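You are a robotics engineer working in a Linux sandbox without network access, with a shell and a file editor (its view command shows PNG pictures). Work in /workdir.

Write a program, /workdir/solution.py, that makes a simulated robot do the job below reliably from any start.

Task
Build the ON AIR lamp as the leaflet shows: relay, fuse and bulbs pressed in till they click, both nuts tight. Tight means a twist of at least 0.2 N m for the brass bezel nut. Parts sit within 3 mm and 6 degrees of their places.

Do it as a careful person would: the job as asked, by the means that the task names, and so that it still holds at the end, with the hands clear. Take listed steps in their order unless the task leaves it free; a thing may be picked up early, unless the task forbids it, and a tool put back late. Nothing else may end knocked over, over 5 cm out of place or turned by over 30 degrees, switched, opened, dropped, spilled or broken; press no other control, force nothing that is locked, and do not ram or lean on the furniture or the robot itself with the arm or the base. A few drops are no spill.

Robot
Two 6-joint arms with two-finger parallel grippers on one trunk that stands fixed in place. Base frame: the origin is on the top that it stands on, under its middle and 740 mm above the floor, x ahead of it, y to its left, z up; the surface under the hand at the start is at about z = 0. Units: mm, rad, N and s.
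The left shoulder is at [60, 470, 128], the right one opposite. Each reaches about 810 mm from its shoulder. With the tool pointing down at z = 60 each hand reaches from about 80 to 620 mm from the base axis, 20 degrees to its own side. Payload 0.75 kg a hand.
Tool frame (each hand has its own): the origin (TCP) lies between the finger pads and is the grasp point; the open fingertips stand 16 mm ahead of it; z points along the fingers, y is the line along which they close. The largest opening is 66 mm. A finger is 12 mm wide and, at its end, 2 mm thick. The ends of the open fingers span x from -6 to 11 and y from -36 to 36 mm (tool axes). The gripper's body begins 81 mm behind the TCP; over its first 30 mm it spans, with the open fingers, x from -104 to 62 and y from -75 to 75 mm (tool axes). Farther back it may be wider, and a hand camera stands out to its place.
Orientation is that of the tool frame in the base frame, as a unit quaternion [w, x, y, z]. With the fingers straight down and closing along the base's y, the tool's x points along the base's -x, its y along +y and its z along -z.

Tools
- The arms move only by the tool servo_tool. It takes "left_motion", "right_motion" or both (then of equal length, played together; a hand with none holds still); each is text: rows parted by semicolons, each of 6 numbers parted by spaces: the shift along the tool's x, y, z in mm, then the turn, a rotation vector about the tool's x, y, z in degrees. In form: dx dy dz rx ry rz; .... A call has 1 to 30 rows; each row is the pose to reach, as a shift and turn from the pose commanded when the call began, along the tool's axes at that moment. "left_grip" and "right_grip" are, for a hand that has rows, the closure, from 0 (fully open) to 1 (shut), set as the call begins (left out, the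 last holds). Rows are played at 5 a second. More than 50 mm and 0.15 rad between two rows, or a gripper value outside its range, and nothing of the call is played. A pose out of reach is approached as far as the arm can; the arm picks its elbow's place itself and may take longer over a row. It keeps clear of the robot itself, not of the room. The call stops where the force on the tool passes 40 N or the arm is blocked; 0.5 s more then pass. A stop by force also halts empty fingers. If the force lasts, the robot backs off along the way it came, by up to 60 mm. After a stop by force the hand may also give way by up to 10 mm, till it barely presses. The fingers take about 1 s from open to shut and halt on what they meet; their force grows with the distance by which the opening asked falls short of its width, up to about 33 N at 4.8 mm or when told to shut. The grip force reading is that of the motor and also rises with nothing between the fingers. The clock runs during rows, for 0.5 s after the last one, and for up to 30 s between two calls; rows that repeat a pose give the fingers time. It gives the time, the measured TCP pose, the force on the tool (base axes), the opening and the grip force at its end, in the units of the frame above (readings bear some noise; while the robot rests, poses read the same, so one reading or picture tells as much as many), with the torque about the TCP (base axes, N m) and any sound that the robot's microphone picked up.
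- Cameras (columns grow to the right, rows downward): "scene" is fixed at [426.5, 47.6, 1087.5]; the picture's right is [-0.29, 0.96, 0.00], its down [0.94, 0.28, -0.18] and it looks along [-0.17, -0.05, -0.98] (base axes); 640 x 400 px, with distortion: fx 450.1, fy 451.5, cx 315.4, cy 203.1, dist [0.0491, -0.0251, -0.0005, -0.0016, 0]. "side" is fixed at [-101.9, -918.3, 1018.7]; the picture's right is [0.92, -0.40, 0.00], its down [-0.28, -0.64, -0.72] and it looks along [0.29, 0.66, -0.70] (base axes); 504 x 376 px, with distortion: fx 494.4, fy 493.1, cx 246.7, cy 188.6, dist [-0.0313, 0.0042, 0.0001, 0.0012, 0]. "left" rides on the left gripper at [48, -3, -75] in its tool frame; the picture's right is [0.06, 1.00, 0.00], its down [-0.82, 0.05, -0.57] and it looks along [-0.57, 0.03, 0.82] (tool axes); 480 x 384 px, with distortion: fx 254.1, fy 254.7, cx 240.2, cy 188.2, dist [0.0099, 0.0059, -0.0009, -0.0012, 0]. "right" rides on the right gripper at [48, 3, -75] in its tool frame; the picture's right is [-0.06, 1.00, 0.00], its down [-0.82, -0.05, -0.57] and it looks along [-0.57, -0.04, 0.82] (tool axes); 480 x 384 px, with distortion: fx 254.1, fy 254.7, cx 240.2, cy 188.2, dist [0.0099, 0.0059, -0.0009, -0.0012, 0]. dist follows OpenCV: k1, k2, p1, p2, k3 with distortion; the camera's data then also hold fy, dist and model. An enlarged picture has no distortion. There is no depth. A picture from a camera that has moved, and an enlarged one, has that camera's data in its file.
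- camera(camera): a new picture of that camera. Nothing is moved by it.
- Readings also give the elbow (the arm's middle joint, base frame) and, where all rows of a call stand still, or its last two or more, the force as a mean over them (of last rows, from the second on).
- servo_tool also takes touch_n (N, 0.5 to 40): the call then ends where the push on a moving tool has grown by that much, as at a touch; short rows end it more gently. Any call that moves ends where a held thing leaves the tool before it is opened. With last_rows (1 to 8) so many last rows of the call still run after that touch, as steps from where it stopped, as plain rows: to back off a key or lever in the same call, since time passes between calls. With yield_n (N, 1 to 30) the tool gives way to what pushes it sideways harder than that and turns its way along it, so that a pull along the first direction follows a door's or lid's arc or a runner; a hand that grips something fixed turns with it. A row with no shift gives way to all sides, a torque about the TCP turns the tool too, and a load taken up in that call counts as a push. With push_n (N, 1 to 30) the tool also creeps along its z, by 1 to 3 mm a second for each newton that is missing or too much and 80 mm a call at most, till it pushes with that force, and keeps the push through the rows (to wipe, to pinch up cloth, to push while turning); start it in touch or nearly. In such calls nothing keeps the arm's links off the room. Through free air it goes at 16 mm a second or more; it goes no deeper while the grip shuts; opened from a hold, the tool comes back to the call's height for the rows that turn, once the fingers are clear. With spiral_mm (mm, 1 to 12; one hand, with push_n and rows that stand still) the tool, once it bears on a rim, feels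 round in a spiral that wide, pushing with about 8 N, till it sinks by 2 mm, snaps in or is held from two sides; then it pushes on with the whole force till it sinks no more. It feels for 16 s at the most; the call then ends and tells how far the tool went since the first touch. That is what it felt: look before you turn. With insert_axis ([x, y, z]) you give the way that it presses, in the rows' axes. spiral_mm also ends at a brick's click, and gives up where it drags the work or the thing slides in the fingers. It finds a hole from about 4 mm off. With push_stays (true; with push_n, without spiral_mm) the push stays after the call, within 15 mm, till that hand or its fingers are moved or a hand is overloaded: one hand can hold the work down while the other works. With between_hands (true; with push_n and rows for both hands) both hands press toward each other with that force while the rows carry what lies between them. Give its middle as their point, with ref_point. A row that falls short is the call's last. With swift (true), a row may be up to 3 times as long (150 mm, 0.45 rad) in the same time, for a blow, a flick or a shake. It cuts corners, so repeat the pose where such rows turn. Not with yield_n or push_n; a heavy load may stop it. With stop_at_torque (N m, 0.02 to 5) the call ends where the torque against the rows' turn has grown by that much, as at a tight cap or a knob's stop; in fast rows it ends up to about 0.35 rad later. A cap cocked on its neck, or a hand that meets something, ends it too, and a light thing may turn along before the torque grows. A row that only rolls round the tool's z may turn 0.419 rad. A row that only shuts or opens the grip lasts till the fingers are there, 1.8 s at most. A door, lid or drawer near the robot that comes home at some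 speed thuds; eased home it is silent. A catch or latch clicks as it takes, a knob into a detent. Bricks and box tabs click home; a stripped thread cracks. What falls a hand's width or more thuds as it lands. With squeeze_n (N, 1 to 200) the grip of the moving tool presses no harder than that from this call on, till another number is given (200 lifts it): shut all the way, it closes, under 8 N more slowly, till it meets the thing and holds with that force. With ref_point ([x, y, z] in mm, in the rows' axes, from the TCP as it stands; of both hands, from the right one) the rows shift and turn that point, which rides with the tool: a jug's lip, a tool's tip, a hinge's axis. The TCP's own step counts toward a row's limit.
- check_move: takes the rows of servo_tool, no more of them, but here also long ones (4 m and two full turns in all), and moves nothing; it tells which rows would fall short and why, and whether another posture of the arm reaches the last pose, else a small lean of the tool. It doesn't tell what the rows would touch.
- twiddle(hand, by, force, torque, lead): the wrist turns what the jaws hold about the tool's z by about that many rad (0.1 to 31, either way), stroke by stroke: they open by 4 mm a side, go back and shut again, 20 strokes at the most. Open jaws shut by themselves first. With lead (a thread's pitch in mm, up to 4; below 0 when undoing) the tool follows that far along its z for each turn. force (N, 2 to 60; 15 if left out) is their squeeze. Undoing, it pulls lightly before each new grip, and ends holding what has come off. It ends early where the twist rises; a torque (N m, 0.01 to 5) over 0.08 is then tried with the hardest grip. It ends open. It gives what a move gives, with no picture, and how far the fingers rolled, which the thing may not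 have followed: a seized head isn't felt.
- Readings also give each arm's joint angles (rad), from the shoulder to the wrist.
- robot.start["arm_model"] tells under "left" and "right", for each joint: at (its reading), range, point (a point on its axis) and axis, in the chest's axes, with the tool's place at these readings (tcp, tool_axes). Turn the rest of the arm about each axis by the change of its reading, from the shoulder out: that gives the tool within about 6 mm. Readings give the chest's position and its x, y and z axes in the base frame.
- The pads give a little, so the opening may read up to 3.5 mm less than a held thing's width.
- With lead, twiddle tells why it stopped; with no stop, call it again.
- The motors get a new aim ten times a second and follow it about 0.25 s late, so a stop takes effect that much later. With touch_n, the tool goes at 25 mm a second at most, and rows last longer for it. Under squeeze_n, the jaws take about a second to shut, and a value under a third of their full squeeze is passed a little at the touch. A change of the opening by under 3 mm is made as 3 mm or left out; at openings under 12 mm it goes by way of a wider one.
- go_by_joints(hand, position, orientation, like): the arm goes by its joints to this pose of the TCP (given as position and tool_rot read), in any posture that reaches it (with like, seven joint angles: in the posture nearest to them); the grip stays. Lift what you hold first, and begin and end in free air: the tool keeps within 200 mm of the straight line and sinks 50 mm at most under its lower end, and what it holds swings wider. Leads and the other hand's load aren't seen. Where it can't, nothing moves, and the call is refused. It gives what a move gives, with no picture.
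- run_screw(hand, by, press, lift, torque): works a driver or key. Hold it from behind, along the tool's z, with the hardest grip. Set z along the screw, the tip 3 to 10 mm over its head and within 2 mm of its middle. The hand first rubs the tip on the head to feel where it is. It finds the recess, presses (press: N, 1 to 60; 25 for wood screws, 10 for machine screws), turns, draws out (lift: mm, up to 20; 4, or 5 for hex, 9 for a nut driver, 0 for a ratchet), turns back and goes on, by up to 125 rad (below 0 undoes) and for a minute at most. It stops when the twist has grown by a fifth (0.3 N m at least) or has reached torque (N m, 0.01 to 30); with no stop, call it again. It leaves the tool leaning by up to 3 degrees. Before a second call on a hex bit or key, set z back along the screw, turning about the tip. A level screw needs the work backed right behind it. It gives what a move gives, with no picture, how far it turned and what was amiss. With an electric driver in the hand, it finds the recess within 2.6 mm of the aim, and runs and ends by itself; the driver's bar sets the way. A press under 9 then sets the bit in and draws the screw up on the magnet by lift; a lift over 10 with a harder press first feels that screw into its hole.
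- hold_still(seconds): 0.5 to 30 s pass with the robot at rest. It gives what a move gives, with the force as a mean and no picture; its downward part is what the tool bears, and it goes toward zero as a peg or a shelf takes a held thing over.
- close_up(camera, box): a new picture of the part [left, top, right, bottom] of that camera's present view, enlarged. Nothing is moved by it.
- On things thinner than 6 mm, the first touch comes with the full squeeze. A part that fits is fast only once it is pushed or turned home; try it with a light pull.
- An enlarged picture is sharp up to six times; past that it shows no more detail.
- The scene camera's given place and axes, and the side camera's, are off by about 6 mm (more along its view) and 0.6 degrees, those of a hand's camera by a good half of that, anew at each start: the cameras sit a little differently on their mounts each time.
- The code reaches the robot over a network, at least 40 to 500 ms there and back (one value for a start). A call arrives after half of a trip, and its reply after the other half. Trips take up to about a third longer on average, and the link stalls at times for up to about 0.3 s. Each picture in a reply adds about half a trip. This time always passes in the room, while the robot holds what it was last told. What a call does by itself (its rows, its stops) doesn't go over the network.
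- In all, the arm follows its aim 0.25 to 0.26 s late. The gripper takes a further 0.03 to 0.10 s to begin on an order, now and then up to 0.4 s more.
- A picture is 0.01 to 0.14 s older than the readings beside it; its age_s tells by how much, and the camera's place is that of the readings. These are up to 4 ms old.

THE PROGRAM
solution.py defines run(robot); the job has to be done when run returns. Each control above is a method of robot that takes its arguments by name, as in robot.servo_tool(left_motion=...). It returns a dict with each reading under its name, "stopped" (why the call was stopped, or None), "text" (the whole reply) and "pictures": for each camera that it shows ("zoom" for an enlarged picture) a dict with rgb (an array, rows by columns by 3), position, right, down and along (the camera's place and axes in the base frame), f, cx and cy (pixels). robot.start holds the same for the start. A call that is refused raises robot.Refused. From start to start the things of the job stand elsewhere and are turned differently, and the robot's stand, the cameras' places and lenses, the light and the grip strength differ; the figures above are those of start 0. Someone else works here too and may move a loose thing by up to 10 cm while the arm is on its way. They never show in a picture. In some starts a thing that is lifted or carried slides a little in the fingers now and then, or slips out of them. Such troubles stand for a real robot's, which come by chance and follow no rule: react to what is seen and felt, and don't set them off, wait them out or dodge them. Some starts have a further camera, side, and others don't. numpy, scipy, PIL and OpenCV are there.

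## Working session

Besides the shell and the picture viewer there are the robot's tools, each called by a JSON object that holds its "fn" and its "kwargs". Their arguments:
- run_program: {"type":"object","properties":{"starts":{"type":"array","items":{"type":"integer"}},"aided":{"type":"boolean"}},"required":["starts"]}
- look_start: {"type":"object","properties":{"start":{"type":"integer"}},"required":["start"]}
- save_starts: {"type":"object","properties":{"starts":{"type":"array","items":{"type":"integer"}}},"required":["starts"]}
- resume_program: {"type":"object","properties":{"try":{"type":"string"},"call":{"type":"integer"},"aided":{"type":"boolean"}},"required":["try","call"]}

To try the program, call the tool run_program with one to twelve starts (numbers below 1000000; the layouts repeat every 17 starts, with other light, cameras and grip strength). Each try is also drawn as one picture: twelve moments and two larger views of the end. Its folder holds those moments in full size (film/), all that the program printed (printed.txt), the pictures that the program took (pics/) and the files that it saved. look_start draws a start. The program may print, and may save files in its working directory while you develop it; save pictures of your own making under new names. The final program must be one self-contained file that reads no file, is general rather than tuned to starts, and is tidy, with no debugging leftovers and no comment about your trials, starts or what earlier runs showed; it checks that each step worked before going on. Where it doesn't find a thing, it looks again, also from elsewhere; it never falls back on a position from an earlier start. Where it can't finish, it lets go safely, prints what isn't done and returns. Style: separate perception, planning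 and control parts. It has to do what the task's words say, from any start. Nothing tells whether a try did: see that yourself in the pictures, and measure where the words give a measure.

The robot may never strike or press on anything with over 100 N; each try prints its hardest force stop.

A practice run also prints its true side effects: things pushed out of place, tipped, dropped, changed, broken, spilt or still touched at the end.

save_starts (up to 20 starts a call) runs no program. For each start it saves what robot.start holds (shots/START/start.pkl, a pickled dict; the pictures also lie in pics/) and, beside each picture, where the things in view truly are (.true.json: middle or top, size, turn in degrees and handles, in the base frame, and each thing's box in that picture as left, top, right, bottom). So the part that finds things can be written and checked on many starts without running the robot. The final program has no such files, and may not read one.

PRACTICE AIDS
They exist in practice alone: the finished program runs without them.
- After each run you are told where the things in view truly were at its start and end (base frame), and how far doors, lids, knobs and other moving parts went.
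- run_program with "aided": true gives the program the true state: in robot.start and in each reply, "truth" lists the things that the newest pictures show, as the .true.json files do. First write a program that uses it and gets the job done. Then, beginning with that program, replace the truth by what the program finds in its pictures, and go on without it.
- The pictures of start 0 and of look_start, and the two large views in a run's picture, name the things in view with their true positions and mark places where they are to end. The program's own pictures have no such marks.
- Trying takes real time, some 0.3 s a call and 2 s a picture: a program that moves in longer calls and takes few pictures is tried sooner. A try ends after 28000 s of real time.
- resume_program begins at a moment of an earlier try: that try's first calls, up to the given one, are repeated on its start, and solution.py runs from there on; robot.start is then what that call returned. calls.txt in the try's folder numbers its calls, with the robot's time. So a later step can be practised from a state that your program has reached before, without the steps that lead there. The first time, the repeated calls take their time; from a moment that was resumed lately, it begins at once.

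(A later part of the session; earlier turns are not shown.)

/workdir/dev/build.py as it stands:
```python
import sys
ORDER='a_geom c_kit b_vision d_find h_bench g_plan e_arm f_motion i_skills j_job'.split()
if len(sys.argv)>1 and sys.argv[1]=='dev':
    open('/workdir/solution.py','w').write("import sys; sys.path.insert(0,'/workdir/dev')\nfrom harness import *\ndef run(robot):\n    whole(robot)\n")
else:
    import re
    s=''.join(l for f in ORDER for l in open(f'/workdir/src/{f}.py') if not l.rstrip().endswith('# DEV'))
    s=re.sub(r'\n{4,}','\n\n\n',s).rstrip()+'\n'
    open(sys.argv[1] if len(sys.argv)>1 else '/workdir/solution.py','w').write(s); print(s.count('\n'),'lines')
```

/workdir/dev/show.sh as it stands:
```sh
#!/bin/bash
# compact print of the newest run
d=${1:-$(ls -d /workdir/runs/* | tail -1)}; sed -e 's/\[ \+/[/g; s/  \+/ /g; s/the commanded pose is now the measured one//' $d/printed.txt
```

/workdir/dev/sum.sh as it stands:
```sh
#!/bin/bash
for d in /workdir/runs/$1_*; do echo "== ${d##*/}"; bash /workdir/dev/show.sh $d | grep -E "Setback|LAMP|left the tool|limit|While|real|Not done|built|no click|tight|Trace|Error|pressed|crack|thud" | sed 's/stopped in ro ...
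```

```bash
cd /workdir && python dev/build.py dev && cat solution.py && ls STOP 2>/dev/null; nproc
```

```text
import sys; sys.path.insert(0,'/workdir/dev')
from harness import *
def run(robot):
    whole(robot)
2
```

{"fn": "run_program", "kwargs": {"starts": [54,55,57,58,60,61,62,65,66,68,70,84], "aided": true}}

```text
start 54: the program ran to its end; ended at 580 s after 250 calls; force stops 0; side effects: none; picture: runs/034_start54/film.png
truly, at the start (base frame, mm): white reflector grid middle [370.0, 35.0, 32.0], turned -90.0 degrees; red letter lens middle [172.0, -74.0, 17.0], turned 174.0 degrees; red letter lens middle [175.0, -313.0, 18.0], turned -178.0 degrees; red letter lens middle [292.0, 301.0, 21.0], turned 107.0 degrees; red letter lens middle [423.0, 493.0, 11.0], turned 113.0 degrees; red letter lens middle [193.0, 373.0, 21.0], turned -112.0 degrees; black lamp bezel middle [463.0, 35.0, 22.0], turned -90.0 degrees; blue tally relay middle [348.0, 401.0, 19.0], turned 179.0 degrees; orange fuse carrier middle [358.0, -237.0, 17.0], turned -102.0 degrees; push-in bulb middle [425.0, 431.0, 19.0], turned -53.0 degrees; push-in bulb middle [490.0, 354.0, 19.0], turned 43.0 degrees; push-in bulb middle [383.0, 335.0, 19.0], turned 121.0 degrees; push-in bulb middle [495.0, -336.0, 19.0], turned -25.0 degrees; push-in bulb middle [420.0, -193.0, 19.0], turned 168.0 degrees; brass bezel nut middle [402.0, -360.0, 17.0], turned 30.0 degrees; brass bezel nut middle [398.0, -239.0, 17.0], turned -155.0 degrees
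truly, at the end (base frame, mm): white reflector grid middle [370.0, 35.0, 32.0], turned -90.0 degrees; red letter lens middle [172.0, -74.0, 17.0], turned 175.0 degrees; red letter lens middle [174.0, -313.0, 17.0], turned -178.0 degrees; red letter lens middle [292.0, 301.0, 21.0], turned 107.0 degrees; red letter lens middle [423.0, 493.0, 11.0], turned 113.0 degrees; red letter lens middle [193.0, 373.0, 21.0], turned -112.0 degrees; black lamp bezel middle [463.0, 35.0, 22.0], turned -90.0 degrees; blue tally relay middle [272.0, 59.0, 35.0], turned 90.0 degrees; orange fuse carrier middle [357.0, -238.0, 17.0], turned -115.0 degrees; push-in bulb middle [423.0, 429.0, 19.0], turned -136.0 degrees; push-in bulb middle [488.0, 356.0, 19.0], turned 128.0 degrees; push-in bulb middle [380.0, 334.0, 19.0], turned -165.0 degrees; push-in bulb middle [494.0, -339.0, 19.0], turned -106.0 degrees; push-in bulb middle [419.0, -195.0, 19.0], turned -111.0 degrees; brass bezel nut middle [402.0, -360.0, 17.0], turned 30.0 degrees; brass bezel nut middle [398.0, -239.0, 17.0], turned -155.0 degrees

start 55: the program ran to its end; ended at 2180 s after 1107 calls; force stops 0; side effects: none; picture: runs/034_start55/film.png
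truly, at the start (base frame, mm): white reflector grid middle [370.0, 35.0, 32.0], turned -90.0 degrees; red letter lens middle [170.0, -351.0, 17.0], turned 115.0 degrees; red letter lens middle [285.0, -207.0, 21.0], turned -153.0 degrees; red letter lens middle [265.0, 297.0, 21.0], turned 158.0 degrees; red letter lens middle [330.0, 477.0, 11.0], turned 65.0 degrees; red letter lens middle [165.0, 224.0, 16.0], turned 170.0 degrees; black lamp bezel middle [463.0, 35.0, 22.0], turned -90.0 degrees; blue tally relay middle [424.0, 263.0, 19.0], turned -129.0 degrees; orange fuse carrier middle [428.0, -194.0, 17.0], turned 167.0 degrees; push-in bulb middle [363.0, 370.0, 19.0], turned 19.0 degrees; push-in bulb middle [502.0, 443.0, 14.0], turned 77.0 degrees; push-in bulb middle [402.0, 314.0, 19.0], turned -63.0 degrees; push-in bulb middle [495.0, -249.0, 19.0], turned -169.0 degrees; push-in bulb middle [416.0, -300.0, 19.0], turned -120.0 degrees; brass bezel nut middle [382.0, -341.0, 17.0], turned -72.0 degrees; brass bezel nut middle [493.0, -297.0, 17.0], turned -37.0 degrees
truly, at the end (base frame, mm): white reflector grid middle [253.0, 35.0, 48.0], turned -89.0 degrees; red letter lens middle [252.0, 155.0, 71.0], turned -90.0 degrees; red letter lens middle [252.0, 107.0, 71.0], turned 90.0 degrees; red letter lens middle [253.0, 12.0, 71.0], turned -90.0 degrees; red letter lens middle [254.0, -37.0, 71.0], turned -90.0 degrees; red letter lens middle [254.0, -85.0, 71.0], turned -89.0 degrees; black lamp bezel middle [253.0, 35.0, 73.0], turned -90.0 degrees; blue tally relay middle [265.0, 60.0, 35.0], turned 91.0 degrees; orange fuse carrier middle [239.0, 60.0, 32.0], turned 153.0 degrees; push-in bulb middle [253.0, 108.0, 37.0], turned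 -177.0 degrees; push-in bulb middle [253.0, 156.0, 37.0], turned -176.0 degrees; push-in bulb middle [254.0, 12.0, 37.0], turned 141.0 degrees; push-in bulb middle [254.0, -36.0, 37.0], turned 163.0 degrees; push-in bulb middle [254.0, -84.0, 37.0], turned -165.0 degrees; brass bezel nut middle [255.0, -122.0, 83.0], turned -145.0 degrees; brass bezel nut middle [252.0, 194.0, 83.0], turned -114.0 degrees

start 57: the program ran to its end; ended at 2082 s after 1194 calls; force stops 0; side effects: none; picture: runs/034_start57/film.png
truly, at the start (base frame, mm): white reflector grid middle [370.0, 35.0, 32.0], turned -90.0 degrees; red letter lens middle [269.0, -357.0, 21.0], turned -87.0 degrees; red letter lens middle [220.0, -221.0, 21.0], turned -76.0 degrees; red letter lens middle [153.0, 253.0, 11.0], turned 12.0 degrees; red letter lens middle [391.0, 405.0, 21.0], turned -120.0 degrees; red letter lens middle [200.0, 403.0, 21.0], turned 74.0 degrees; black lamp bezel middle [463.0, 35.0, 22.0], turned -90.0 degrees; blue tally relay middle [372.0, 304.0, 19.0], turned 83.0 degrees; orange fuse carrier middle [433.0, -172.0, 17.0], turned -117.0 degrees; push-in bulb middle [460.0, 467.0, 9.0], turned -73.0 degrees; push-in bulb middle [305.0, 276.0, 19.0], turned -142.0 degrees; push-in bulb middle [434.0, 266.0, 18.0], turned -146.0 degrees; push-in bulb middle [485.0, -167.0, 19.0], turned -110.0 degrees; push-in bulb middle [324.0, -298.0, 19.0], turned -101.0 degrees; brass bezel nut middle [514.0, -293.0, 9.0], turned 107.0 degrees; brass bezel nut middle [390.0, -354.0, 17.0], turned 159.0 degrees
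truly, at the end (base frame, mm): white reflector grid middle [257.0, 35.0, 48.0], turned -90.0 degrees; red letter lens middle [258.0, 154.0, 71.0], turned -90.0 degrees; red letter lens middle [257.0, 106.0, 71.0], turned -90.0 degrees; red letter lens middle [256.0, 10.0, 71.0], turned -90.0 degrees; red letter lens middle [257.0, -38.0, 71.0], turned 90.0 degrees; red letter lens middle [257.0, -85.0, 71.0], turned -90.0 degrees; black lamp bezel middle [256.0, 35.0, 73.0], turned -90.0 degrees; blue tally relay middle [268.0, 59.0, 35.0], turned 90.0 degrees; push-in bulb middle [256.0, 155.0, 37.0], turned -120.0 degrees; push-in bulb middle [256.0, 107.0, 37.0], turned -165.0 degrees; push-in bulb middle [256.0, 11.0, 37.0], turned 134.0 degrees; push-in bulb middle [256.0, -37.0, 37.0], turned 154.0 degrees; push-in bulb middle [256.0, -85.0, 37.0], turned -180.0 degrees; brass bezel nut middle [257.0, 193.0, 83.0], turned 156.0 degrees; brass bezel nut middle [255.0, -123.0, 83.0], turned 129.0 degrees; teal t-shirt middle [319.0, -534.0, 36.0], its own corners (two of the hem, then the upper outer ends) [[395.0, -537.0, 1.0], [312.0, -563.0, 2.0], [292.0, -445.0, 10.0], [374.0, -600.0, 1.0]], the middle of its top edge [236.0, -476.0, 2.0], 17% lying open

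start 58: the program ran to its end; ended at 1987 s after 1033 calls; force stops 0; side effects: none; picture: runs/034_start58/film.png
truly, at the start (base frame, mm): white reflector grid middle [370.0, 35.0, 32.0], turned -90.0 degrees; red letter lens middle [152.0, -309.0, 11.0], turned 7.0 degrees; red letter lens middle [147.0, -78.0, 11.0], turned 53.0 degrees; red letter lens middle [286.0, 331.0, 21.0], turned 123.0 degrees; red letter lens middle [417.0, 492.0, 11.0], turned -71.0 degrees; red letter lens middle [147.0, 340.0, 11.0], turned 81.0 degrees; black lamp bezel middle [463.0, 35.0, 22.0], turned -90.0 degrees; blue tally relay middle [336.0, 262.0, 19.0], turned 123.0 degrees; orange fuse carrier middle [473.0, -158.0, 17.0], turned -18.0 degrees; push-in bulb middle [493.0, 279.0, 19.0], turned -81.0 degrees; push-in bulb middle [491.0, 323.0, 19.0], turned -96.0 degrees; push-in bulb middle [416.0, 253.0, 19.0], turned -137.0 degrees; push-in bulb middle [361.0, -220.0, 19.0], turned -90.0 degrees; push-in bulb middle [392.0, -291.0, 19.0], turned 163.0 degrees; brass bezel nut middle [489.0, -210.0, 17.0], turned 42.0 degrees; brass bezel nut middle [494.0, -328.0, 17.0], turned -156.0 degrees
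truly, at the end (base frame, mm): white reflector grid middle [256.0, 34.0, 48.0], turned -90.0 degrees; red letter lens middle [256.0, 154.0, 71.0], turned -90.0 degrees; red letter lens middle [256.0, 106.0, 71.0], turned 90.0 degrees; red letter lens middle [256.0, 10.0, 71.0], turned -90.0 degrees; red letter lens middle [256.0, -38.0, 71.0], turned -90.0 degrees; red letter lens middle [256.0, -86.0, 71.0], turned -90.0 degrees; black lamp bezel middle [256.0, 34.0, 73.0], turned -90.0 degrees; blue tally relay middle [269.0, 58.0, 35.0], turned 90.0 degrees; orange fuse carrier middle [243.0, 58.0, 32.0], turned 157.0 degrees; push-in bulb middle [257.0, 154.0, 37.0], turned 179.0 degrees; push-in bulb middle [256.0, 10.0, 37.0], turned -167.0 degrees; brass bezel nut middle [257.0, 192.0, 83.0], turned -1.0 degrees; brass bezel nut middle [256.0, -124.0, 83.0], turned 160.0 degrees; teal t-shirt middle [319.0, -534.0, 36.0], its own corners (two of the hem, then the upper outer ends) [[395.0, -537.0, 1.0], [312.0, -563.0, 2.0], [292.0, -445.0, 10.0], [374.0, -600.0, 1.0]], the middle of its top edge [236.0, -476.0, 2.0], 17% lying open

start 60: the program ran to its end; ended at 2309 s after 1203 calls; force stops 0; side effects: none; picture: runs/034_start60/film.png
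truly, at the start (base frame, mm): white reflector grid middle [370.0, 35.0, 32.0], turned -90.0 degrees; red letter lens middle [229.0, -375.0, 18.0], turned -167.0 degrees; red letter lens middle [165.0, -115.0, 16.0], turned -170.0 degrees; red letter lens middle [210.0, 270.0, 21.0], turned 23.0 degrees; red letter lens middle [448.0, 481.0, 11.0], turned -133.0 degrees; red letter lens middle [273.0, 364.0, 21.0], turned -69.0 degrees; black lamp bezel middle [463.0, 35.0, 22.0], turned -90.0 degrees; blue tally relay middle [367.0, 299.0, 19.0], turned -99.0 degrees; orange fuse carrier middle [406.0, -171.0, 17.0], turned -39.0 degrees; push-in bulb middle [388.0, 388.0, 19.0], turned -126.0 degrees; push-in bulb middle [492.0, 334.0, 19.0], turned 152.0 degrees; push-in bulb middle [374.0, 459.0, 9.0], turned -133.0 degrees; push-in bulb middle [337.0, -203.0, 19.0], turned 84.0 degrees; push-in bulb middle [329.0, -288.0, 19.0], turned -42.0 degrees; brass bezel nut middle [487.0, -190.0, 17.0], turned -131.0 degrees; brass bezel nut middle [402.0, -284.0, 17.0], turned 145.0 degrees
truly, at the end (base frame, mm): white reflector grid middle [256.0, 35.0, 48.0], turned -90.0 degrees; red letter lens middle [255.0, 154.0, 71.0], turned 90.0 degrees; red letter lens middle [255.0, 107.0, 71.0], turned 90.0 degrees; red letter lens middle [256.0, 10.0, 71.0], turned -90.0 degrees; red letter lens middle [257.0, -37.0, 71.0], turned 90.0 degrees; red letter lens middle [257.0, -85.0, 71.0], turned -89.0 degrees; black lamp bezel middle [256.0, 34.0, 73.0], turned -90.0 degrees; blue tally relay middle [268.0, 59.0, 35.0], turned 90.0 degrees; orange fuse carrier middle [242.0, 59.0, 32.0], turned -148.0 degrees; push-in bulb middle [255.0, 107.0, 37.0], turned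 178.0 degrees; push-in bulb middle [256.0, 11.0, 37.0], turned -134.0 degrees; push-in bulb middle [255.0, 155.0, 37.0], turned 172.0 degrees; push-in bulb middle [256.0, -37.0, 37.0], turned -132.0 degrees; push-in bulb middle [257.0, -85.0, 37.0], turned 105.0 degrees; brass bezel nut middle [255.0, 193.0, 83.0], turned -49.0 degrees; brass bezel nut middle [257.0, -123.0, 83.0], turned -150.0 degrees

start 61: the program ran to its end; ended at 1799 s after 993 calls; force stops 0; side effects: none; picture: runs/034_start61/film.png
truly, at the start (base frame, mm): white reflector grid middle [370.0, 35.0, 32.0], turned -90.0 degrees; red letter lens middle [187.0, -345.0, 21.0], turned -64.0 degrees; red letter lens middle [153.0, -179.0, 15.0], turned 142.0 degrees; red letter lens middle [283.0, 289.0, 21.0], turned -176.0 degrees; red letter lens middle [509.0, 445.0, 18.0], turned 139.0 degrees; red letter lens middle [157.0, 285.0, 16.0], turned 111.0 degrees; black lamp bezel middle [463.0, 35.0, 22.0], turned -90.0 degrees; blue tally relay middle [308.0, 473.0, 9.0], turned -178.0 degrees; orange fuse carrier middle [533.0, -363.0, 7.0], turned 60.0 degrees; push-in bulb middle [402.0, 334.0, 19.0], turned 65.0 degrees; push-in bulb middle [303.0, 423.0, 19.0], turned 12.0 degrees; push-in bulb middle [395.0, 476.0, 9.0], turned 110.0 degrees; push-in bulb middle [383.0, -263.0, 19.0], turned -31.0 degrees; push-in bulb middle [376.0, -158.0, 19.0], turned 81.0 degrees; brass bezel nut middle [377.0, -215.0, 17.0], turned 86.0 degrees; brass bezel nut middle [338.0, -256.0, 17.0], turned -96.0 degrees
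truly, at the end (base frame, mm): white reflector grid middle [252.0, 36.0, 48.0], turned -88.0 degrees; red letter lens middle [249.0, 156.0, 71.0], turned -88.0 degrees; red letter lens middle [250.0, 108.0, 71.0], turned 92.0 degrees; red letter lens middle [253.0, 13.0, 71.0], turned -88.0 degrees; red letter lens middle [254.0, -35.0, 71.0], turned 92.0 degrees; red letter lens middle [256.0, -83.0, 71.0], turned -88.0 degrees; black lamp bezel middle [252.0, 35.0, 73.0], turned -88.0 degrees; blue tally relay middle [263.0, 60.0, 35.0], turned 92.0 degrees; orange fuse carrier middle [237.0, 59.0, 32.0], turned -70.0 degrees; push-in bulb middle [253.0, 12.0, 37.0], turned -148.0 degrees; push-in bulb middle [250.0, 108.0, 37.0], turned 168.0 degrees; push-in bulb middle [248.0, 156.0, 37.0], turned 162.0 degrees; push-in bulb middle [256.0, -84.0, 37.0], turned -147.0 degrees; push-in bulb middle [255.0, -36.0, 37.0], turned -163.0 degrees; brass bezel nut middle [246.0, 193.0, 83.0], turned -146.0 degrees; brass bezel nut middle [258.0, -122.0, 83.0], turned -106.0 degrees

start 62: the program ran to its end; ended at 2028 s after 1079 calls; force stops 0; side effects: none; picture: runs/034_start62/film.png
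truly, at the start (base frame, mm): white reflector grid middle [370.0, 35.0, 32.0], turned -90.0 degrees; red letter lens middle [167.0, -253.0, 17.0], turned -36.0 degrees; red letter lens middle [189.0, -334.0, 21.0], turned 116.0 degrees; red letter lens middle [157.0, 276.0, 13.0], turned -92.0 degrees; red letter lens middle [321.0, 443.0, 19.0], turned -18.0 degrees; red letter lens middle [214.0, 381.0, 21.0], turned 28.0 degrees; black lamp bezel middle [463.0, 35.0, 22.0], turned -90.0 degrees; blue tally relay middle [441.0, 254.0, 19.0], turned -152.0 degrees; orange fuse carrier middle [380.0, -314.0, 17.0], turned 132.0 degrees; push-in bulb middle [480.0, 392.0, 19.0], turned 46.0 degrees; push-in bulb middle [459.0, 468.0, 9.0], turned -148.0 degrees; push-in bulb middle [391.0, 378.0, 19.0], turned -36.0 degrees; push-in bulb middle [490.0, -331.0, 19.0], turned -129.0 degrees; push-in bulb middle [305.0, -269.0, 19.0], turned -21.0 degrees; brass bezel nut middle [411.0, -244.0, 17.0], turned -152.0 degrees; brass bezel nut middle [499.0, -239.0, 17.0], turned -136.0 degrees
truly, at the end (base frame, mm): white reflector grid middle [253.0, 33.0, 48.0], turned -90.0 degrees; red letter lens middle [253.0, 153.0, 71.0], turned -90.0 degrees; red letter lens middle [253.0, 105.0, 71.0], turned -90.0 degrees; red letter lens middle [253.0, 9.0, 71.0], turned -90.0 degrees; red letter lens middle [253.0, -39.0, 71.0], turned 90.0 degrees; red letter lens middle [253.0, -87.0, 71.0], turned -90.0 degrees; black lamp bezel middle [254.0, 33.0, 73.0], turned -90.0 degrees; blue tally relay middle [266.0, 57.0, 35.0], turned 90.0 degrees; orange fuse carrier middle [240.0, 57.0, 32.0], turned -121.0 degrees; push-in bulb middle [254.0, 153.0, 37.0], turned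 -120.0 degrees; push-in bulb middle [254.0, 9.0, 37.0], turned 136.0 degrees; push-in bulb middle [254.0, -87.0, 37.0], turned 167.0 degrees; brass bezel nut middle [254.0, -125.0, 83.0], turned -111.0 degrees; brass bezel nut middle [254.0, 191.0, 83.0], turned 111.0 degrees; teal t-shirt middle [319.0, -534.0, 36.0], its own corners (two of the hem, then the upper outer ends) [[395.0, -537.0, 1.0], [312.0, -563.0, 2.0], [292.0, -445.0, 10.0], [374.0, -600.0, 1.0]], the middle of its top edge [236.0, -476.0, 2.0], 17% lying open

start 65: the program ran to its end; ended at 2235 s after 1127 calls; force stops 3, the hardest at 50 N; side effects: none; picture: runs/034_start65/film.png
truly, at the start (base frame, mm): white reflector grid middle [370.0, 35.0, 32.0], turned -90.0 degrees; red letter lens middle [284.0, -181.0, 21.0], turned 82.0 degrees; red letter lens middle [162.0, -147.0, 16.0], turned -154.0 degrees; red letter lens middle [146.0, 247.0, 11.0], turned 110.0 degrees; red letter lens middle [314.0, 453.0, 17.0], turned 117.0 degrees; red letter lens middle [206.0, 386.0, 21.0], turned 110.0 degrees; black lamp bezel middle [463.0, 35.0, 22.0], turned -90.0 degrees; blue tally relay middle [347.0, 344.0, 19.0], turned 48.0 degrees; orange fuse carrier middle [487.0, -168.0, 17.0], turned -151.0 degrees; push-in bulb middle [326.0, 280.0, 19.0], turned 111.0 degrees; push-in bulb middle [501.0, 347.0, 19.0], turned -19.0 degrees; push-in bulb middle [492.0, 425.0, 19.0], turned 72.0 degrees; push-in bulb middle [290.0, -399.0, 9.0], turned 56.0 degrees; push-in bulb middle [388.0, -188.0, 19.0], turned -131.0 degrees; brass bezel nut middle [514.0, -281.0, 9.0], turned 178.0 degrees; brass bezel nut middle [349.0, -336.0, 17.0], turned 90.0 degrees
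truly, at the end (base frame, mm): white reflector grid middle [256.0, 35.0, 48.0], turned -90.0 degrees; red letter lens middle [256.0, 155.0, 71.0], turned 90.0 degrees; red letter lens middle [256.0, 107.0, 71.0], turned 90.0 degrees; red letter lens middle [256.0, 11.0, 71.0], turned -90.0 degrees; red letter lens middle [256.0, -37.0, 71.0], turned -90.0 degrees; red letter lens middle [257.0, -85.0, 71.0], turned -90.0 degrees; black lamp bezel middle [256.0, 34.0, 73.0], turned -90.0 degrees; blue tally relay middle [268.0, 58.0, 35.0], turned 90.0 degrees; orange fuse carrier middle [242.0, 58.0, 32.0], turned 142.0 degrees; push-in bulb middle [256.0, 10.0, 37.0], turned -133.0 degrees; push-in bulb middle [256.0, 106.0, 37.0], turned 147.0 degrees; push-in bulb middle [256.0, 154.0, 37.0], turned -148.0 degrees; push-in bulb middle [256.0, -86.0, 37.0], turned 19.0 degrees; push-in bulb middle [256.0, -38.0, 37.0], turned 176.0 degrees; brass bezel nut middle [256.0, 192.0, 83.0], turned -137.0 degrees; brass bezel nut middle [256.0, -124.0, 83.0], turned 29.0 degrees

start 66: the program ran to its end; ended at 1865 s after 1059 calls; force stops 0; side effects: none; picture: runs/034_start66/film.png
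truly, at the start (base frame, mm): white reflector grid middle [370.0, 35.0, 32.0], turned -90.0 degrees; red letter lens middle [147.0, -287.0, 11.0], turned 169.0 degrees; red letter lens middle [212.0, -207.0, 21.0], turned -11.0 degrees; red letter lens middle [159.0, 211.0, 13.0], turned 93.0 degrees; red letter lens middle [420.0, 491.0, 11.0], turned 130.0 degrees; red letter lens middle [231.0, 352.0, 21.0], turned 79.0 degrees; black lamp bezel middle [463.0, 35.0, 22.0], turned -90.0 degrees; blue tally relay middle [374.0, 431.0, 19.0], turned -44.0 degrees; orange fuse carrier middle [324.0, -202.0, 17.0], turned 170.0 degrees; push-in bulb middle [359.0, 485.0, 9.0], turned 3.0 degrees; push-in bulb middle [450.0, 260.0, 19.0], turned -50.0 degrees; push-in bulb middle [312.0, 489.0, 9.0], turned -107.0 degrees; push-in bulb middle [339.0, -406.0, 9.0], turned 96.0 degrees; push-in bulb middle [314.0, -311.0, 19.0], turned -61.0 degrees; brass bezel nut middle [372.0, -169.0, 17.0], turned 130.0 degrees; brass bezel nut middle [398.0, -371.0, 12.0], turned -44.0 degrees
truly, at the end (base frame, mm): white reflector grid middle [255.0, 34.0, 48.0], turned -90.0 degrees; red letter lens middle [255.0, 154.0, 71.0], turned -90.0 degrees; red letter lens middle [256.0, 106.0, 71.0], turned 90.0 degrees; red letter lens middle [254.0, 11.0, 71.0], turned -90.0 degrees; red letter lens middle [254.0, -37.0, 71.0], turned 90.0 degrees; red letter lens middle [254.0, -86.0, 71.0], turned -90.0 degrees; black lamp bezel middle [255.0, 34.0, 73.0], turned -90.0 degrees; blue tally relay middle [267.0, 58.0, 35.0], turned 89.0 degrees; orange fuse carrier middle [241.0, 59.0, 32.0], turned -122.0 degrees; push-in bulb middle [256.0, 106.0, 37.0], turned 164.0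 degrees; push-in bulb middle [256.0, 154.0, 37.0], turned -121.0 degrees; push-in bulb middle [255.0, -86.0, 37.0], turned 34.0 degrees; push-in bulb middle [255.0, -38.0, 37.0], turned 162.0 degrees; brass bezel nut middle [256.0, 192.0, 83.0], turned 108.0 degrees; brass bezel nut middle [254.0, -124.0, 83.0], turned 148.0 degrees; teal t-shirt middle [319.0, -534.0, 36.0], its own corners (two of the hem, then the upper outer ends) [[395.0, -537.0, 1.0], [312.0, -563.0, 2.0], [292.0, -445.0, 10.0], [374.0, -600.0, 1.0]], the middle of its top edge [236.0, -476.0, 2.0], 17% lying open

start 68: the program ran to its end; ended at 1734 s after 969 calls; force stops 0; side effects: none; picture: runs/034_start68/film.png
truly, at the start (base frame, mm): white reflector grid middle [370.0, -65.0, 32.0], turned -90.0 degrees; red letter lens middle [263.0, -352.0, 21.0], turned -14.0 degrees; red letter lens middle [165.0, -181.0, 16.0], turned -85.0 degrees; red letter lens middle [257.0, 288.0, 21.0], turned 73.0 degrees; red letter lens middle [370.0, 227.0, 21.0], turned 77.0 degrees; red letter lens middle [153.0, 124.0, 11.0], turned -88.0 degrees; black lamp bezel middle [463.0, -65.0, 22.0], turned -90.0 degrees; blue tally relay middle [415.0, 353.0, 13.0], turned -59.0 degrees; orange fuse carrier middle [365.0, -278.0, 17.0], turned 142.0 degrees; push-in bulb middle [341.0, 374.0, 9.0], turned -149.0 degrees; push-in bulb middle [348.0, 319.0, 19.0], turned -147.0 degrees; push-in bulb middle [455.0, -298.0, 18.0], turned 68.0 degrees; push-in bulb middle [475.0, -396.0, 19.0], turned 175.0 degrees; brass bezel nut middle [371.0, -442.0, 17.0], turned -18.0 degrees; brass bezel nut middle [492.0, -332.0, 17.0], turned 176.0 degrees; lamp chassis middle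 [260.0, -65.0, 51.0], turned -90.0 degrees
truly, at the end (base frame, mm): white reflector grid middle [255.0, -65.0, 48.0], turned -90.0 degrees; red letter lens middle [254.0, 54.0, 71.0], turned 90.0 degrees; red letter lens middle [254.0, 7.0, 71.0], turned 90.0 degrees; red letter lens middle [255.0, -89.0, 71.0], turned -90.0 degrees; red letter lens middle [255.0, -138.0, 71.0], turned 90.0 degrees; red letter lens middle [255.0, -185.0, 71.0], turned -89.0 degrees; black lamp bezel middle [254.0, -65.0, 73.0], turned -90.0 degrees; blue tally relay middle [267.0, -41.0, 35.0], turned 90.0 degrees; orange fuse carrier middle [240.0, -41.0, 32.0], turned -178.0 degrees; push-in bulb middle [254.0, 55.0, 37.0], turned 166.0 degrees; push-in bulb middle [255.0, -89.0, 37.0], turned 150.0 degrees; push-in bulb middle [255.0, -137.0, 37.0], turned 136.0 degrees; push-in bulb middle [255.0, -185.0, 37.0], turned 153.0 degrees; brass bezel nut middle [255.0, -223.0, 83.0], turned -20.0 degrees; brass bezel nut middle [254.0, 93.0, 83.0], turned 67.0 degrees; teal t-shirt middle [319.0, -634.0, 36.0], its own corners (two of the hem, then the upper outer ends) [[395.0, -637.0, 1.0], [312.0, -663.0, 2.0], [292.0, -545.0, 10.0], [374.0, -700.0, 1.0]], the middle of its top edge [236.0, -576.0, 2.0], 17% lying open

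start 70: the program ran to its end; ended at 606 s after 362 calls; force stops 0; side effects: none; picture: runs/034_start70/film.png
truly, at the start (base frame, mm): white reflector grid middle [370.0, -65.0, 32.0], turned -90.0 degrees; red letter lens middle [269.0, -392.0, 21.0], turned -108.0 degrees; red letter lens middle [153.0, -226.0, 11.0], turned 171.0 degrees; red letter lens middle [172.0, 202.0, 17.0], turned -177.0 degrees; red letter lens middle [425.0, 352.0, 17.0], turned 66.0 degrees; red letter lens middle [288.0, 238.0, 21.0], turned 121.0 degrees; black lamp bezel middle [463.0, -65.0, 22.0], turned -90.0 degrees; blue tally relay middle [474.0, 215.0, 19.0], turned 177.0 degrees; orange fuse carrier middle [384.0, -290.0, 17.0], turned -148.0 degrees; push-in bulb middle [359.0, 241.0, 19.0], turned -92.0 degrees; push-in bulb middle [301.0, 161.0, 19.0], turned 17.0 degrees; push-in bulb middle [306.0, 364.0, 9.0], turned 145.0 degrees; push-in bulb middle [460.0, -291.0, 19.0], turned -57.0 degrees; push-in bulb middle [488.0, -462.0, 19.0], turned -148.0 degrees; brass bezel nut middle [404.0, -374.0, 17.0], turned -95.0 degrees; brass bezel nut middle [317.0, -297.0, 17.0], turned 134.0 degrees
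truly, at the end (base frame, mm): white reflector grid middle [370.0, -65.0, 32.0], turned -90.0 degrees; red letter lens middle [269.0, -392.0, 21.0], turned -108.0 degrees; red letter lens middle [153.0, -226.0, 11.0], turned 171.0 degrees; red letter lens middle [172.0, 202.0, 17.0], turned -177.0 degrees; red letter lens middle [425.0, 352.0, 17.0], turned 66.0 degrees; red letter lens middle [288.0, 238.0, 21.0], turned 121.0 degrees; black lamp bezel middle [463.0, -65.0, 22.0], turned -90.0 degrees; blue tally relay middle [474.0, 215.0, 19.0], turned 177.0 degrees; orange fuse carrier middle [246.0, -41.0, 32.0], turned -158.0 degrees; push-in bulb middle [356.0, 241.0, 19.0], turned -172.0 degrees; push-in bulb middle [300.0, 164.0, 19.0], turned 105.0 degrees; push-in bulb middle [306.0, 364.0, 9.0], turned 145.0 degrees; push-in bulb middle [457.0, -293.0, 19.0], turned -140.0 degrees; push-in bulb middle [486.0, -460.0, 19.0], turned 127.0 degrees; brass bezel nut middle [404.0, -374.0, 17.0], turned -95.0 degrees; brass bezel nut middle [317.0, -297.0, 17.0], turned 134.0 degrees

start 84: the program ran to its end; ended at 1838 s after 1000 calls; force stops 0; side effects: none; picture: runs/034_start84/film.png
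truly, at the start (base frame, mm): white reflector grid middle [370.0, -65.0, 32.0], turned -90.0 degrees; red letter lens middle [280.0, -432.0, 21.0], turned -13.0 degrees; red letter lens middle [200.0, -417.0, 21.0], turned 93.0 degrees; red letter lens middle [170.0, 166.0, 17.0], turned -177.0 degrees; red letter lens middle [468.0, 341.0, 19.0], turned 62.0 degrees; red letter lens middle [151.0, 90.0, 11.0], turned 24.0 degrees; black lamp bezel middle [463.0, -65.0, 22.0], turned -90.0 degrees; blue tally relay middle [385.0, 201.0, 19.0], turned 83.0 degrees; orange fuse carrier middle [539.0, -411.0, 7.0], turned 72.0 degrees; push-in bulb middle [345.0, 197.0, 19.0], turned 168.0 degrees; push-in bulb middle [329.0, 327.0, 19.0], turned 151.0 degrees; push-in bulb middle [418.0, 148.0, 19.0], turned -170.0 degrees; push-in bulb middle [417.0, -430.0, 19.0], turned -170.0 degrees; push-in bulb middle [398.0, -477.0, 11.0], turned -112.0 degrees; brass bezel nut middle [287.0, -292.0, 17.0], turned 99.0 degrees; brass bezel nut middle [381.0, -377.0, 17.0], turned 118.0 degrees
truly, at the end (base frame, mm): white reflector grid middle [258.0, -65.0, 48.0], turned -91.0 degrees; red letter lens middle [259.0, 55.0, 71.0], turned -91.0 degrees; red letter lens middle [259.0, 7.0, 71.0], turned -91.0 degrees; red letter lens middle [258.0, -89.0, 71.0], turned -91.0 degrees; red letter lens middle [257.0, -137.0, 71.0], turned -90.0 degrees; red letter lens middle [257.0, -185.0, 71.0], turned -91.0 degrees; black lamp bezel middle [257.0, -65.0, 73.0], turned -91.0 degrees; blue tally relay middle [270.0, -42.0, 35.0], turned 89.0 degrees; orange fuse carrier middle [244.0, -41.0, 32.0], turned 20.0 degrees; push-in bulb middle [258.0, 6.0, 37.0], turned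 164.0 degrees; push-in bulb middle [259.0, 54.0, 37.0], turned -106.0 degrees; push-in bulb middle [257.0, -90.0, 37.0], turned 103.0 degrees; push-in bulb middle [257.0, -137.0, 37.0], turned -165.0 degrees; push-in bulb middle [256.0, -185.0, 37.0], turned -165.0 degrees; brass bezel nut middle [259.0, 92.0, 83.0], turned -83.0 degrees; brass bezel nut middle [256.0, -223.0, 83.0], turned 37.0 degrees
```

```bash
cd /workdir && bash dev/sum.sh 034
```

```text
== 034_start54
 cal 20.9/2.64(0.78,664) cal 4.4/0.66(0.82,618) cal 2.4/0.40(0.95,719) cal 3.1/0.58(0.92,608) cal 0.3/0.12(0.96,227) cal 0.6/0.15(0.92,304) cal 0.4/0.
 cal 2.3/0.37(0.93,166) LAMP MOVED [-2.67 -0.81 0. 0. 0. 0.57]
 LAMP MOVED [-2.04 -2.82 0. 0. 0. 0.41]
S: the bulb has been moved.
S: the fuse has moved.
S: the bezel has been moved.
      4 S: the fuse has moved.
ck 249 Not done: fuse, bulb, bulb, bulb, bulb, bulb, grid, lens A, lens N, lens I, lens O, lens R, bezel, nut, nut.
real 603 cpu 63
== 034_start55
S: the relay is not where it was seen.
 LAMP MOVED [-1.96 0.57 0. 0. 0. 0.71]
 tight [0. 0.17 0.21 0.34] [0.18 0.28 0.36]
 tight [0. 0.42] [0.38]
The lamp is built.
real 2860 cpu 150
== 034_start57
S: the bulb does not go into its seat.
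 tight [0. 0.35] [0.29]
 LAMP MOVED [-1.32 -0.44 0. 0. 0. -0.48]
 tight [0. 0.23 0.28 0.3 0.3 0.32 0.31 0.38] [0.2 0.24 0.26 0.29 0.27 0.34 0.34]
The lamp is built.
real 2701 cpu 160
== 034_start58
S: there is no free way for the arm.
S: the bulb has been moved.
 tight [0. 0.15 0.22 0.23 0.3 0.35] [0.16 0.23 0.26 0.28 0.35]
 LAMP MOVED [-1.29 -1.2 0. 0. 0. -0.47]
 tight [0. 0.29 0.38] [0.32 0.33]
The lamp is built.
real 2578 cpu 126
== 034_start60
S: the relay cannot be put down as it is held.
 LAMP MOVED [-1.77 0.71 0. 0. 0. 0.64]
 tight [0. 0.22 0.26 0.27 0.3 0.36] [0.22 0.24 0.22 0.27 0.33]
 tight [0. 0.24 0.24 0.31 0.34] [0.24 0.27 0.3 0.28]
The lamp is built.
real 2958 cpu 160
== 034_start61
 LAMP MOVED [-2.26 0.26 0. 0. 0. 0.82]
 LAMP MOVED [-1.88 0.41 0. 0. 0. 0.68]
 not tight [0. 0.18 0.11 0.01] [0.19 0.11 -0.07]
 tight [0. 0.2 0.39] [0.25 0.37]
 tight [0. 0.26 0.26 0.23 0.28 0.3 0.36] [0.2 0.23 0.2 0.29 0.28 0.31]
The lamp is built.
real 2358 cpu 106
== 034_start62
 pressed 12 [0.15 0.38 -0.98] [0.2 -1.4 15. ]
 pressed 18 [0.15 0.39 -1.06] [-1.5 4.8 18. ]
 pressed 24 [-0.2 0.6 -1.93] [-3.8 7.6 22.8]
 pressed 4 [0.51 0.07 0.66] [-3.8 7.8 4. ]
 pressed 6 [0.46 0.26 0.74] [4.3 -6.6 11.2]
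 LAMP MOVED [-0.89 -2.69 0. 0. 0. 0.33]
 tight [0. 0.27 0.32 0.32 0.3 0.28 0.3 0.32 0.35] [0.23 0.26 0.29 0.29 0.33 0.32 0.36 0.34]
 LAMP MOVED [-1.26 -0.3 0. 0. 0. -0.46]
 tight [0. 0.29 0.35] [0.24 0.32]
The lamp is built.
real 2725 cpu 129
== 034_start65
 [852 ]  5 (right hand): the force on the tool passed its limit at 44 N ;  
 [854 ]  5 (right hand): the force on the tool passed its limit at 50 N ;  
 [883 ]  4 (right hand): the force on the tool passed its limit at 43 N ;  
S: the bulb is not in its seat.
S: the lens A has moved.
 tight [0. 0.26 0.32 0.28 0.35] [0.27 0.29 0.31 0.33]
 [1976 ]  6 (right hand): the held thing left the tool;  
S: the arm was stopped:  6 (right hand): the held thing left the tool; .
 tight [0. 0.21 0.23 0.23 0.27 0.29 0.26 0.37] [0.22 0.18 0.22 0.25 0.27 0.26 0.32]
The lamp is built.
real 2863 cpu 144
== 034_start66
 not tight [0. 0.23 0.21 0.13 0.13 -0.07] [0.28 0.2 0.16 0.09 -0.04]
 tight [0. 0.23 0.32 0.41] [0.25 0.32 0.42]
S: the nut is not where it was seen.
 LAMP MOVED [-1.26 -0.42 0. 0. 0. -0.46]
 tight [0. 0.26 0.28 0.29 0.27 0.27 0.31 0.33] [0.19 0.23 0.27 0.25 0.28 0.28 0.34]
The lamp is built.
real 2417 cpu 144
== 034_start68
 tight [0. 0.28 0.29 0.3 0.29 0.31 0.36] [0.21 0.24 0.29 0.29 0.33 0.35]
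 tight [0. 0.24 0.33] [0.25 0.33]
The lamp is built.
real 2351 cpu 138
== 034_start70
      2 S: the relay is not where it was seen.
S: no relay is in sight.
      2 S: the relay is not where it was seen.
S: no relay is in sight.
S: the relay is not where it was seen.
ck 361 Not done: relay, bulb, bulb, bulb, bulb, bulb, grid, lens A, lens N, lens I, lens O, lens R, bezel, nut, nut.
real 623 cpu 73
== 034_start84
 tight [0. 0.22 0.3 0.29 0.29 0.34] [0.28 0.3 0.3 0.33 0.36]
 tight [0. 0.28 0.32 0.34] [0.25 0.27 0.31]
The lamp is built.
real 2446 cpu 121
```

```bash
cd /workdir && bash dev/show.sh runs/034_start54 | cut -c1-230; ls runs/034_start54 | tr '\n' ' '
```

```text
 resume True [0.05 -0.12 -0.01]
 resume True [-0.43 0.08 0.15]
 frame base 0.99 [-0.73 0.14 -0.07 0.14 1.18 -0.01]
 frame grid 1.0 [0.2 -0.12 0.84 -0.15 -0.22 -0.01]
 frame bezel 0.99 [0.31 1.03 -4.5 0.52 0.01 0.03]
 survey: gr[110,,,0] be[203,,,1] R[-67,338] I[163,457] O[,-90,-109] N[,-87,-348] A[,32,266] re[,88,370] fu[,,93,-270] nu[,142,-395] nu[,138,-274] bu[224,314] bu[,167,-231] bu[125,292] bu[,228,-369] bu[161,402]
 cal 20.9/2.64(0.78,664) cal 4.4/0.66(0.82,618) cal 2.4/0.40(0.95,719) cal 3.1/0.58(0.92,608) cal 0.3/0.12(0.96,227) cal 0.6/0.15(0.92,304) cal 0.4/0.21(0.99,173) cal 0.7/0.13(0.95,349) cal 14.2/7.82(0.45,521) cal 10.6/6.26(0.54,6
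 cal 2.3/0.37(0.93,166) LAMP MOVED [-2.67 -0.81 0. 0. 0. 0.57]
 cal 1.8/0.91(0.90,290)ck 69 SEAT relay [12. 24.] t=186
 #1 examine relay score 0.88 moved [-0. 0.2 -0.2] [-0.9 0.6 0.4] cal 0.5/0.18(0.97,155)
 plan relay: left lean 45A w21.6 gap 7 G[-13.6 0. 27.6] cost 0.3+0.7+0.3 
 #2 hover relay score 0.82 moved [-0.2 -0. -0. ] [-0.5 0. 0.5] cal 0.4/0.38(0.84,317)
 grasp off [0.04 -0.13 0.46] closed 20.9 21.6
 #3 in hand relay score 0.80 moved [-0.1 0. 0.1] [0. 1.3 0. ] cal 0.5/0.13(0.91,180)
 LAMP MOVED [-2.04 -2.82 0. 0. 0. 0.41]
 #4 in hand relay score 0.97 moved [-0.1 0. 0.2] [-0. -0.5 0.1] cal 1.0/0.03(0.95,103)
 seat [0.15 0.06] 0.94 145
 lined up 0.16 4 sunk 1.53 [-0.37 0.02] [-0.9 6.9 3.3]
 push 7 [-0.2 -0.1 6.43] [-0.1 -2.1 8.2]
 push 12 [-0.36 -0.1 5.37] [-1.5 -0.2 13.6]
 push 18 [-0.28 -0. 4.16] [-0.4 -0.1 19.4]
 [259 servo_tool] heard: snap 
 push 24 [-0.25 -0.02 -0.22] [1.3 -2.9 22.5]
 inserted [-0.25 -0.02 -0.22] 0.59 [1.3 -2.9 22.5]
 seat [-0.03 0.27] 0.97 666
 #5 inspect relay score 0.95 moved [0.1 -0.1 0.1] [-0.8 0.6 -0.4] cal 0.5/0.25(0.98,429)
 height 0.23 
ck 107 SEAT fuse [-14. 24.] t=273
Setback: the bulb has been moved.
ck 118 frame base 0.97 [-0.27 -0.01 1.9 -0.24 0.18 -0.15]
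 frame grid 1.0 [-0.01 -0.03 -0.13 -0.04 -0.05 0.02]
 frame bezel 1.0 [-0.02 -0.12 -0.1 0.04 -0.06 0.02]
 survey: gr[110,,,0] be[203,,,1] R[-67,338] I[163,457] O[,-90,-109] N[,-87,-348] A[,32,266] fu[,,93,-270] nu[,142,-395] nu[,138,-274] bu[,167,-231] bu[122,291] bu[222,316] bu[158,399] bu[,227,-372]
SEAT fuse [-14. 24.] t=311
 #6 examine fuse score 0.71 moved [-5.3 0.3 5.3] [-1.2 -2.4 0.2] cal 2.9/1.99(0.70,132)
 plan fuse: right lean 45A w14.1 gap 7 G[-14.3 0. 23.3] cost 0.5+0.8+0.4 
 #7 hover fuse score 0.10 moved [0. 0. 0.] [0. 0.1 -0.2] cal 2.8/1.64(0.50,191)
Setback: the fuse has moved.
ck 141 frame base 0.97 [-0.27 -0. 1.91 -0.24 0.19 -0.15]
 frame grid 1.0 [-0.01 -0.02 0.07 -0.02 0.02 -0. ]
 frame bezel 0.99 [0.01 0.02 -0.2 0.06 0.04 0. ]
 survey: gr[110,,,0] be[203,,,1] R[-67,338] I[163,457] O[,-90,-109] N[,-87,-348] A[,32,266] nu[,142,-395] nu[,138,-274] bu[122,291] bu[222,316] bu[158,399] bu[,227,-372] fu[,,93,-271] bu[,167,-233]
SEAT fuse [-14. 24.] t=361
Setback: the bezel has been moved.
ck 157 frame base 0.97 [-0.27 -0.02 1.95 -0.26 0.2 -0.15]
 frame grid 1.0 [-0.01 0.03 -0.09 0.02 0.01 0. ]
 frame bezel 0.99 [0.01 0.02 -0.13 0. 0.01 0. ]
 survey: gr[110,,,0] be[203,,,1] R[-67,338] I[163,457] O[,-90,-109] N[,-87,-348] A[,32,266] nu[,142,-395] nu[,138,-274] bu[122,291] bu[222,316] bu[158,399] bu[,227,-372] fu[,,93,-271] bu[,167,-233]
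SEAT fuse [-14. 24.] t=387
 #8 examine fuse score 0.74 moved [-4.3 1.5 4.6] [-1.6 -3.4 -1.1] cal 2.6/1.87(0.66,133)
 plan fuse: right lean 45A w14.1 gap 7 G[-12.1 0. 23.1] cost 0.5+0.7+0.5 
 #9 hover fuse score 0.09 moved [0. -0. -0.] [-0. 0. 0.3] cal 2.3/0.91(0.41,192)
Setback: the fuse has moved.
ck 180 frame base 0.97 [-0.27 -0.01 1.93 -0.24 0.18 -0.15]
 frame grid 1.0 [-0. -0.01 0.03 0. 0. -0. ]
 frame bezel 0.99 [-0.01 0.01 -0.07 0.03 0.04 0. ]
 survey: gr[110,,,0] be[203,,,1] R[-67,338] I[163,457] O[,-90,-109] N[,-87,-348] A[,32,266] nu[,142,-395] nu[,138,-274] bu[122,291] bu[222,316] bu[158,399] bu[,227,-372] bu[,167,-233] fu[,,93,-271]
SEAT fuse [-14. 24.] t=436
 #10 examine fuse score 0.70 moved [-4.3 -0.7 1.5] [-1.5 -3.2 0. ] cal 2.6/1.91(0.62,133)
 plan fuse: right lean 45A w14.1 gap 7 G[-12.1 0. 26.1] cost 0.5+0.9+0.4 
 #11 hover fuse score 0.08 moved [0. 0. 0.] [0.1 0.1 -0. ] cal 2.5/1.02(0.42,184)
Setback: the fuse has moved.
ck 203 frame base 0.97 [-0.28 0.01 1.86 -0.24 0.19 -0.15]
 frame grid 1.0 [0.02 -0. 0. -0.01 -0.03 0. ]
 frame bezel 0.99 [0. -0.03 0.3 -0.07 -0.08 0. ]
 survey: gr[110,,,0] be[203,,,1] R[-67,338] I[163,457] O[,-90,-109] N[,-87,-348] A[,32,266] nu[,142,-395] nu[,138,-274] bu[122,291] bu[222,316] bu[158,399] bu[,227,-372] bu[,167,-233] fu[,,93,-271]
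SEAT fuse [-14. 24.] t=484
 #12 examine fuse score 0.64 moved [-1. 1.1 2.2] [-0.3 -0.6 -1.5] cal 2.6/1.89(0.63,131)
 plan fuse: right lean 45A w14.1 gap 7 G[-12.1 0. 24.6] cost 0.4+0.8+0.5 
 #13 hover fuse score 0.13 moved [-0.1 0. -0. ] [-0.2 -0.3 -0. ] cal 3.7/0.77(0.47,180)
Setback: the fuse has moved.
ck 226 frame base 0.97 [-0.27 0. 1.86 -0.23 0.18 -0.15]
 frame grid 1.0 [-0.01 -0.01 0.03 -0.01 0.01 0. ]
 frame bezel 0.99 [-0.01 0.01 -0.07 0.03 0.02 -0. ]
 survey: gr[110,,,0] be[203,,,1] R[-67,338] I[163,457] O[,-90,-109] N[,-87,-348] A[,32,266] nu[,142,-395] nu[,138,-274] bu[122,291] bu[222,316] bu[158,399] bu[,227,-372] bu[,167,-233] fu[,,92,-270]
SEAT fuse [-14. 24.] t=530
 #14 examine fuse score 0.70 moved [-3.3 0.5 3. ] [-0.9 -1.7 1.4] cal 2.5/1.86(0.67,131)
 plan fuse: right lean 35A w14.1 gap 7 G[-7.8 0. 27.4] cost 1.0+0.9+0.1 
 #15 hover fuse score 0.03 moved [0. 0. 0.1] [0. 0. -0.1] cal 2.4/1.42(0.46,189)
Setback: the fuse has moved.
ck 249 Not done: fuse, bulb, bulb, bulb, bulb, bulb, grid, lens A, lens N, lens I, lens O, lens R, bezel, nut, nut.
real 603 cpu 63
 
calls.txt ck0069.pkl ck0107.pkl ck0118.pkl ck0141.pkl ck0157.pkl ck0180.pkl ck0203.pkl ck0226.pkl ck0249.pkl film film.png fit006.pkl fit006a.jpg fit006b.jpg fit007.pkl fit007a.jpg fit009.pkl fit009a.jpg fit010.pkl fit010a.jpg fit010b.jpg fit011.pkl fit011a.jpg fit012.pkl fit012a.jpg fit012b.jpg fit013.pkl fit013a.jpg fit014.pkl fit014a.jpg fit014b.jpg fit015.pkl fit015a.jpg pics printed.txt solution.py 
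```

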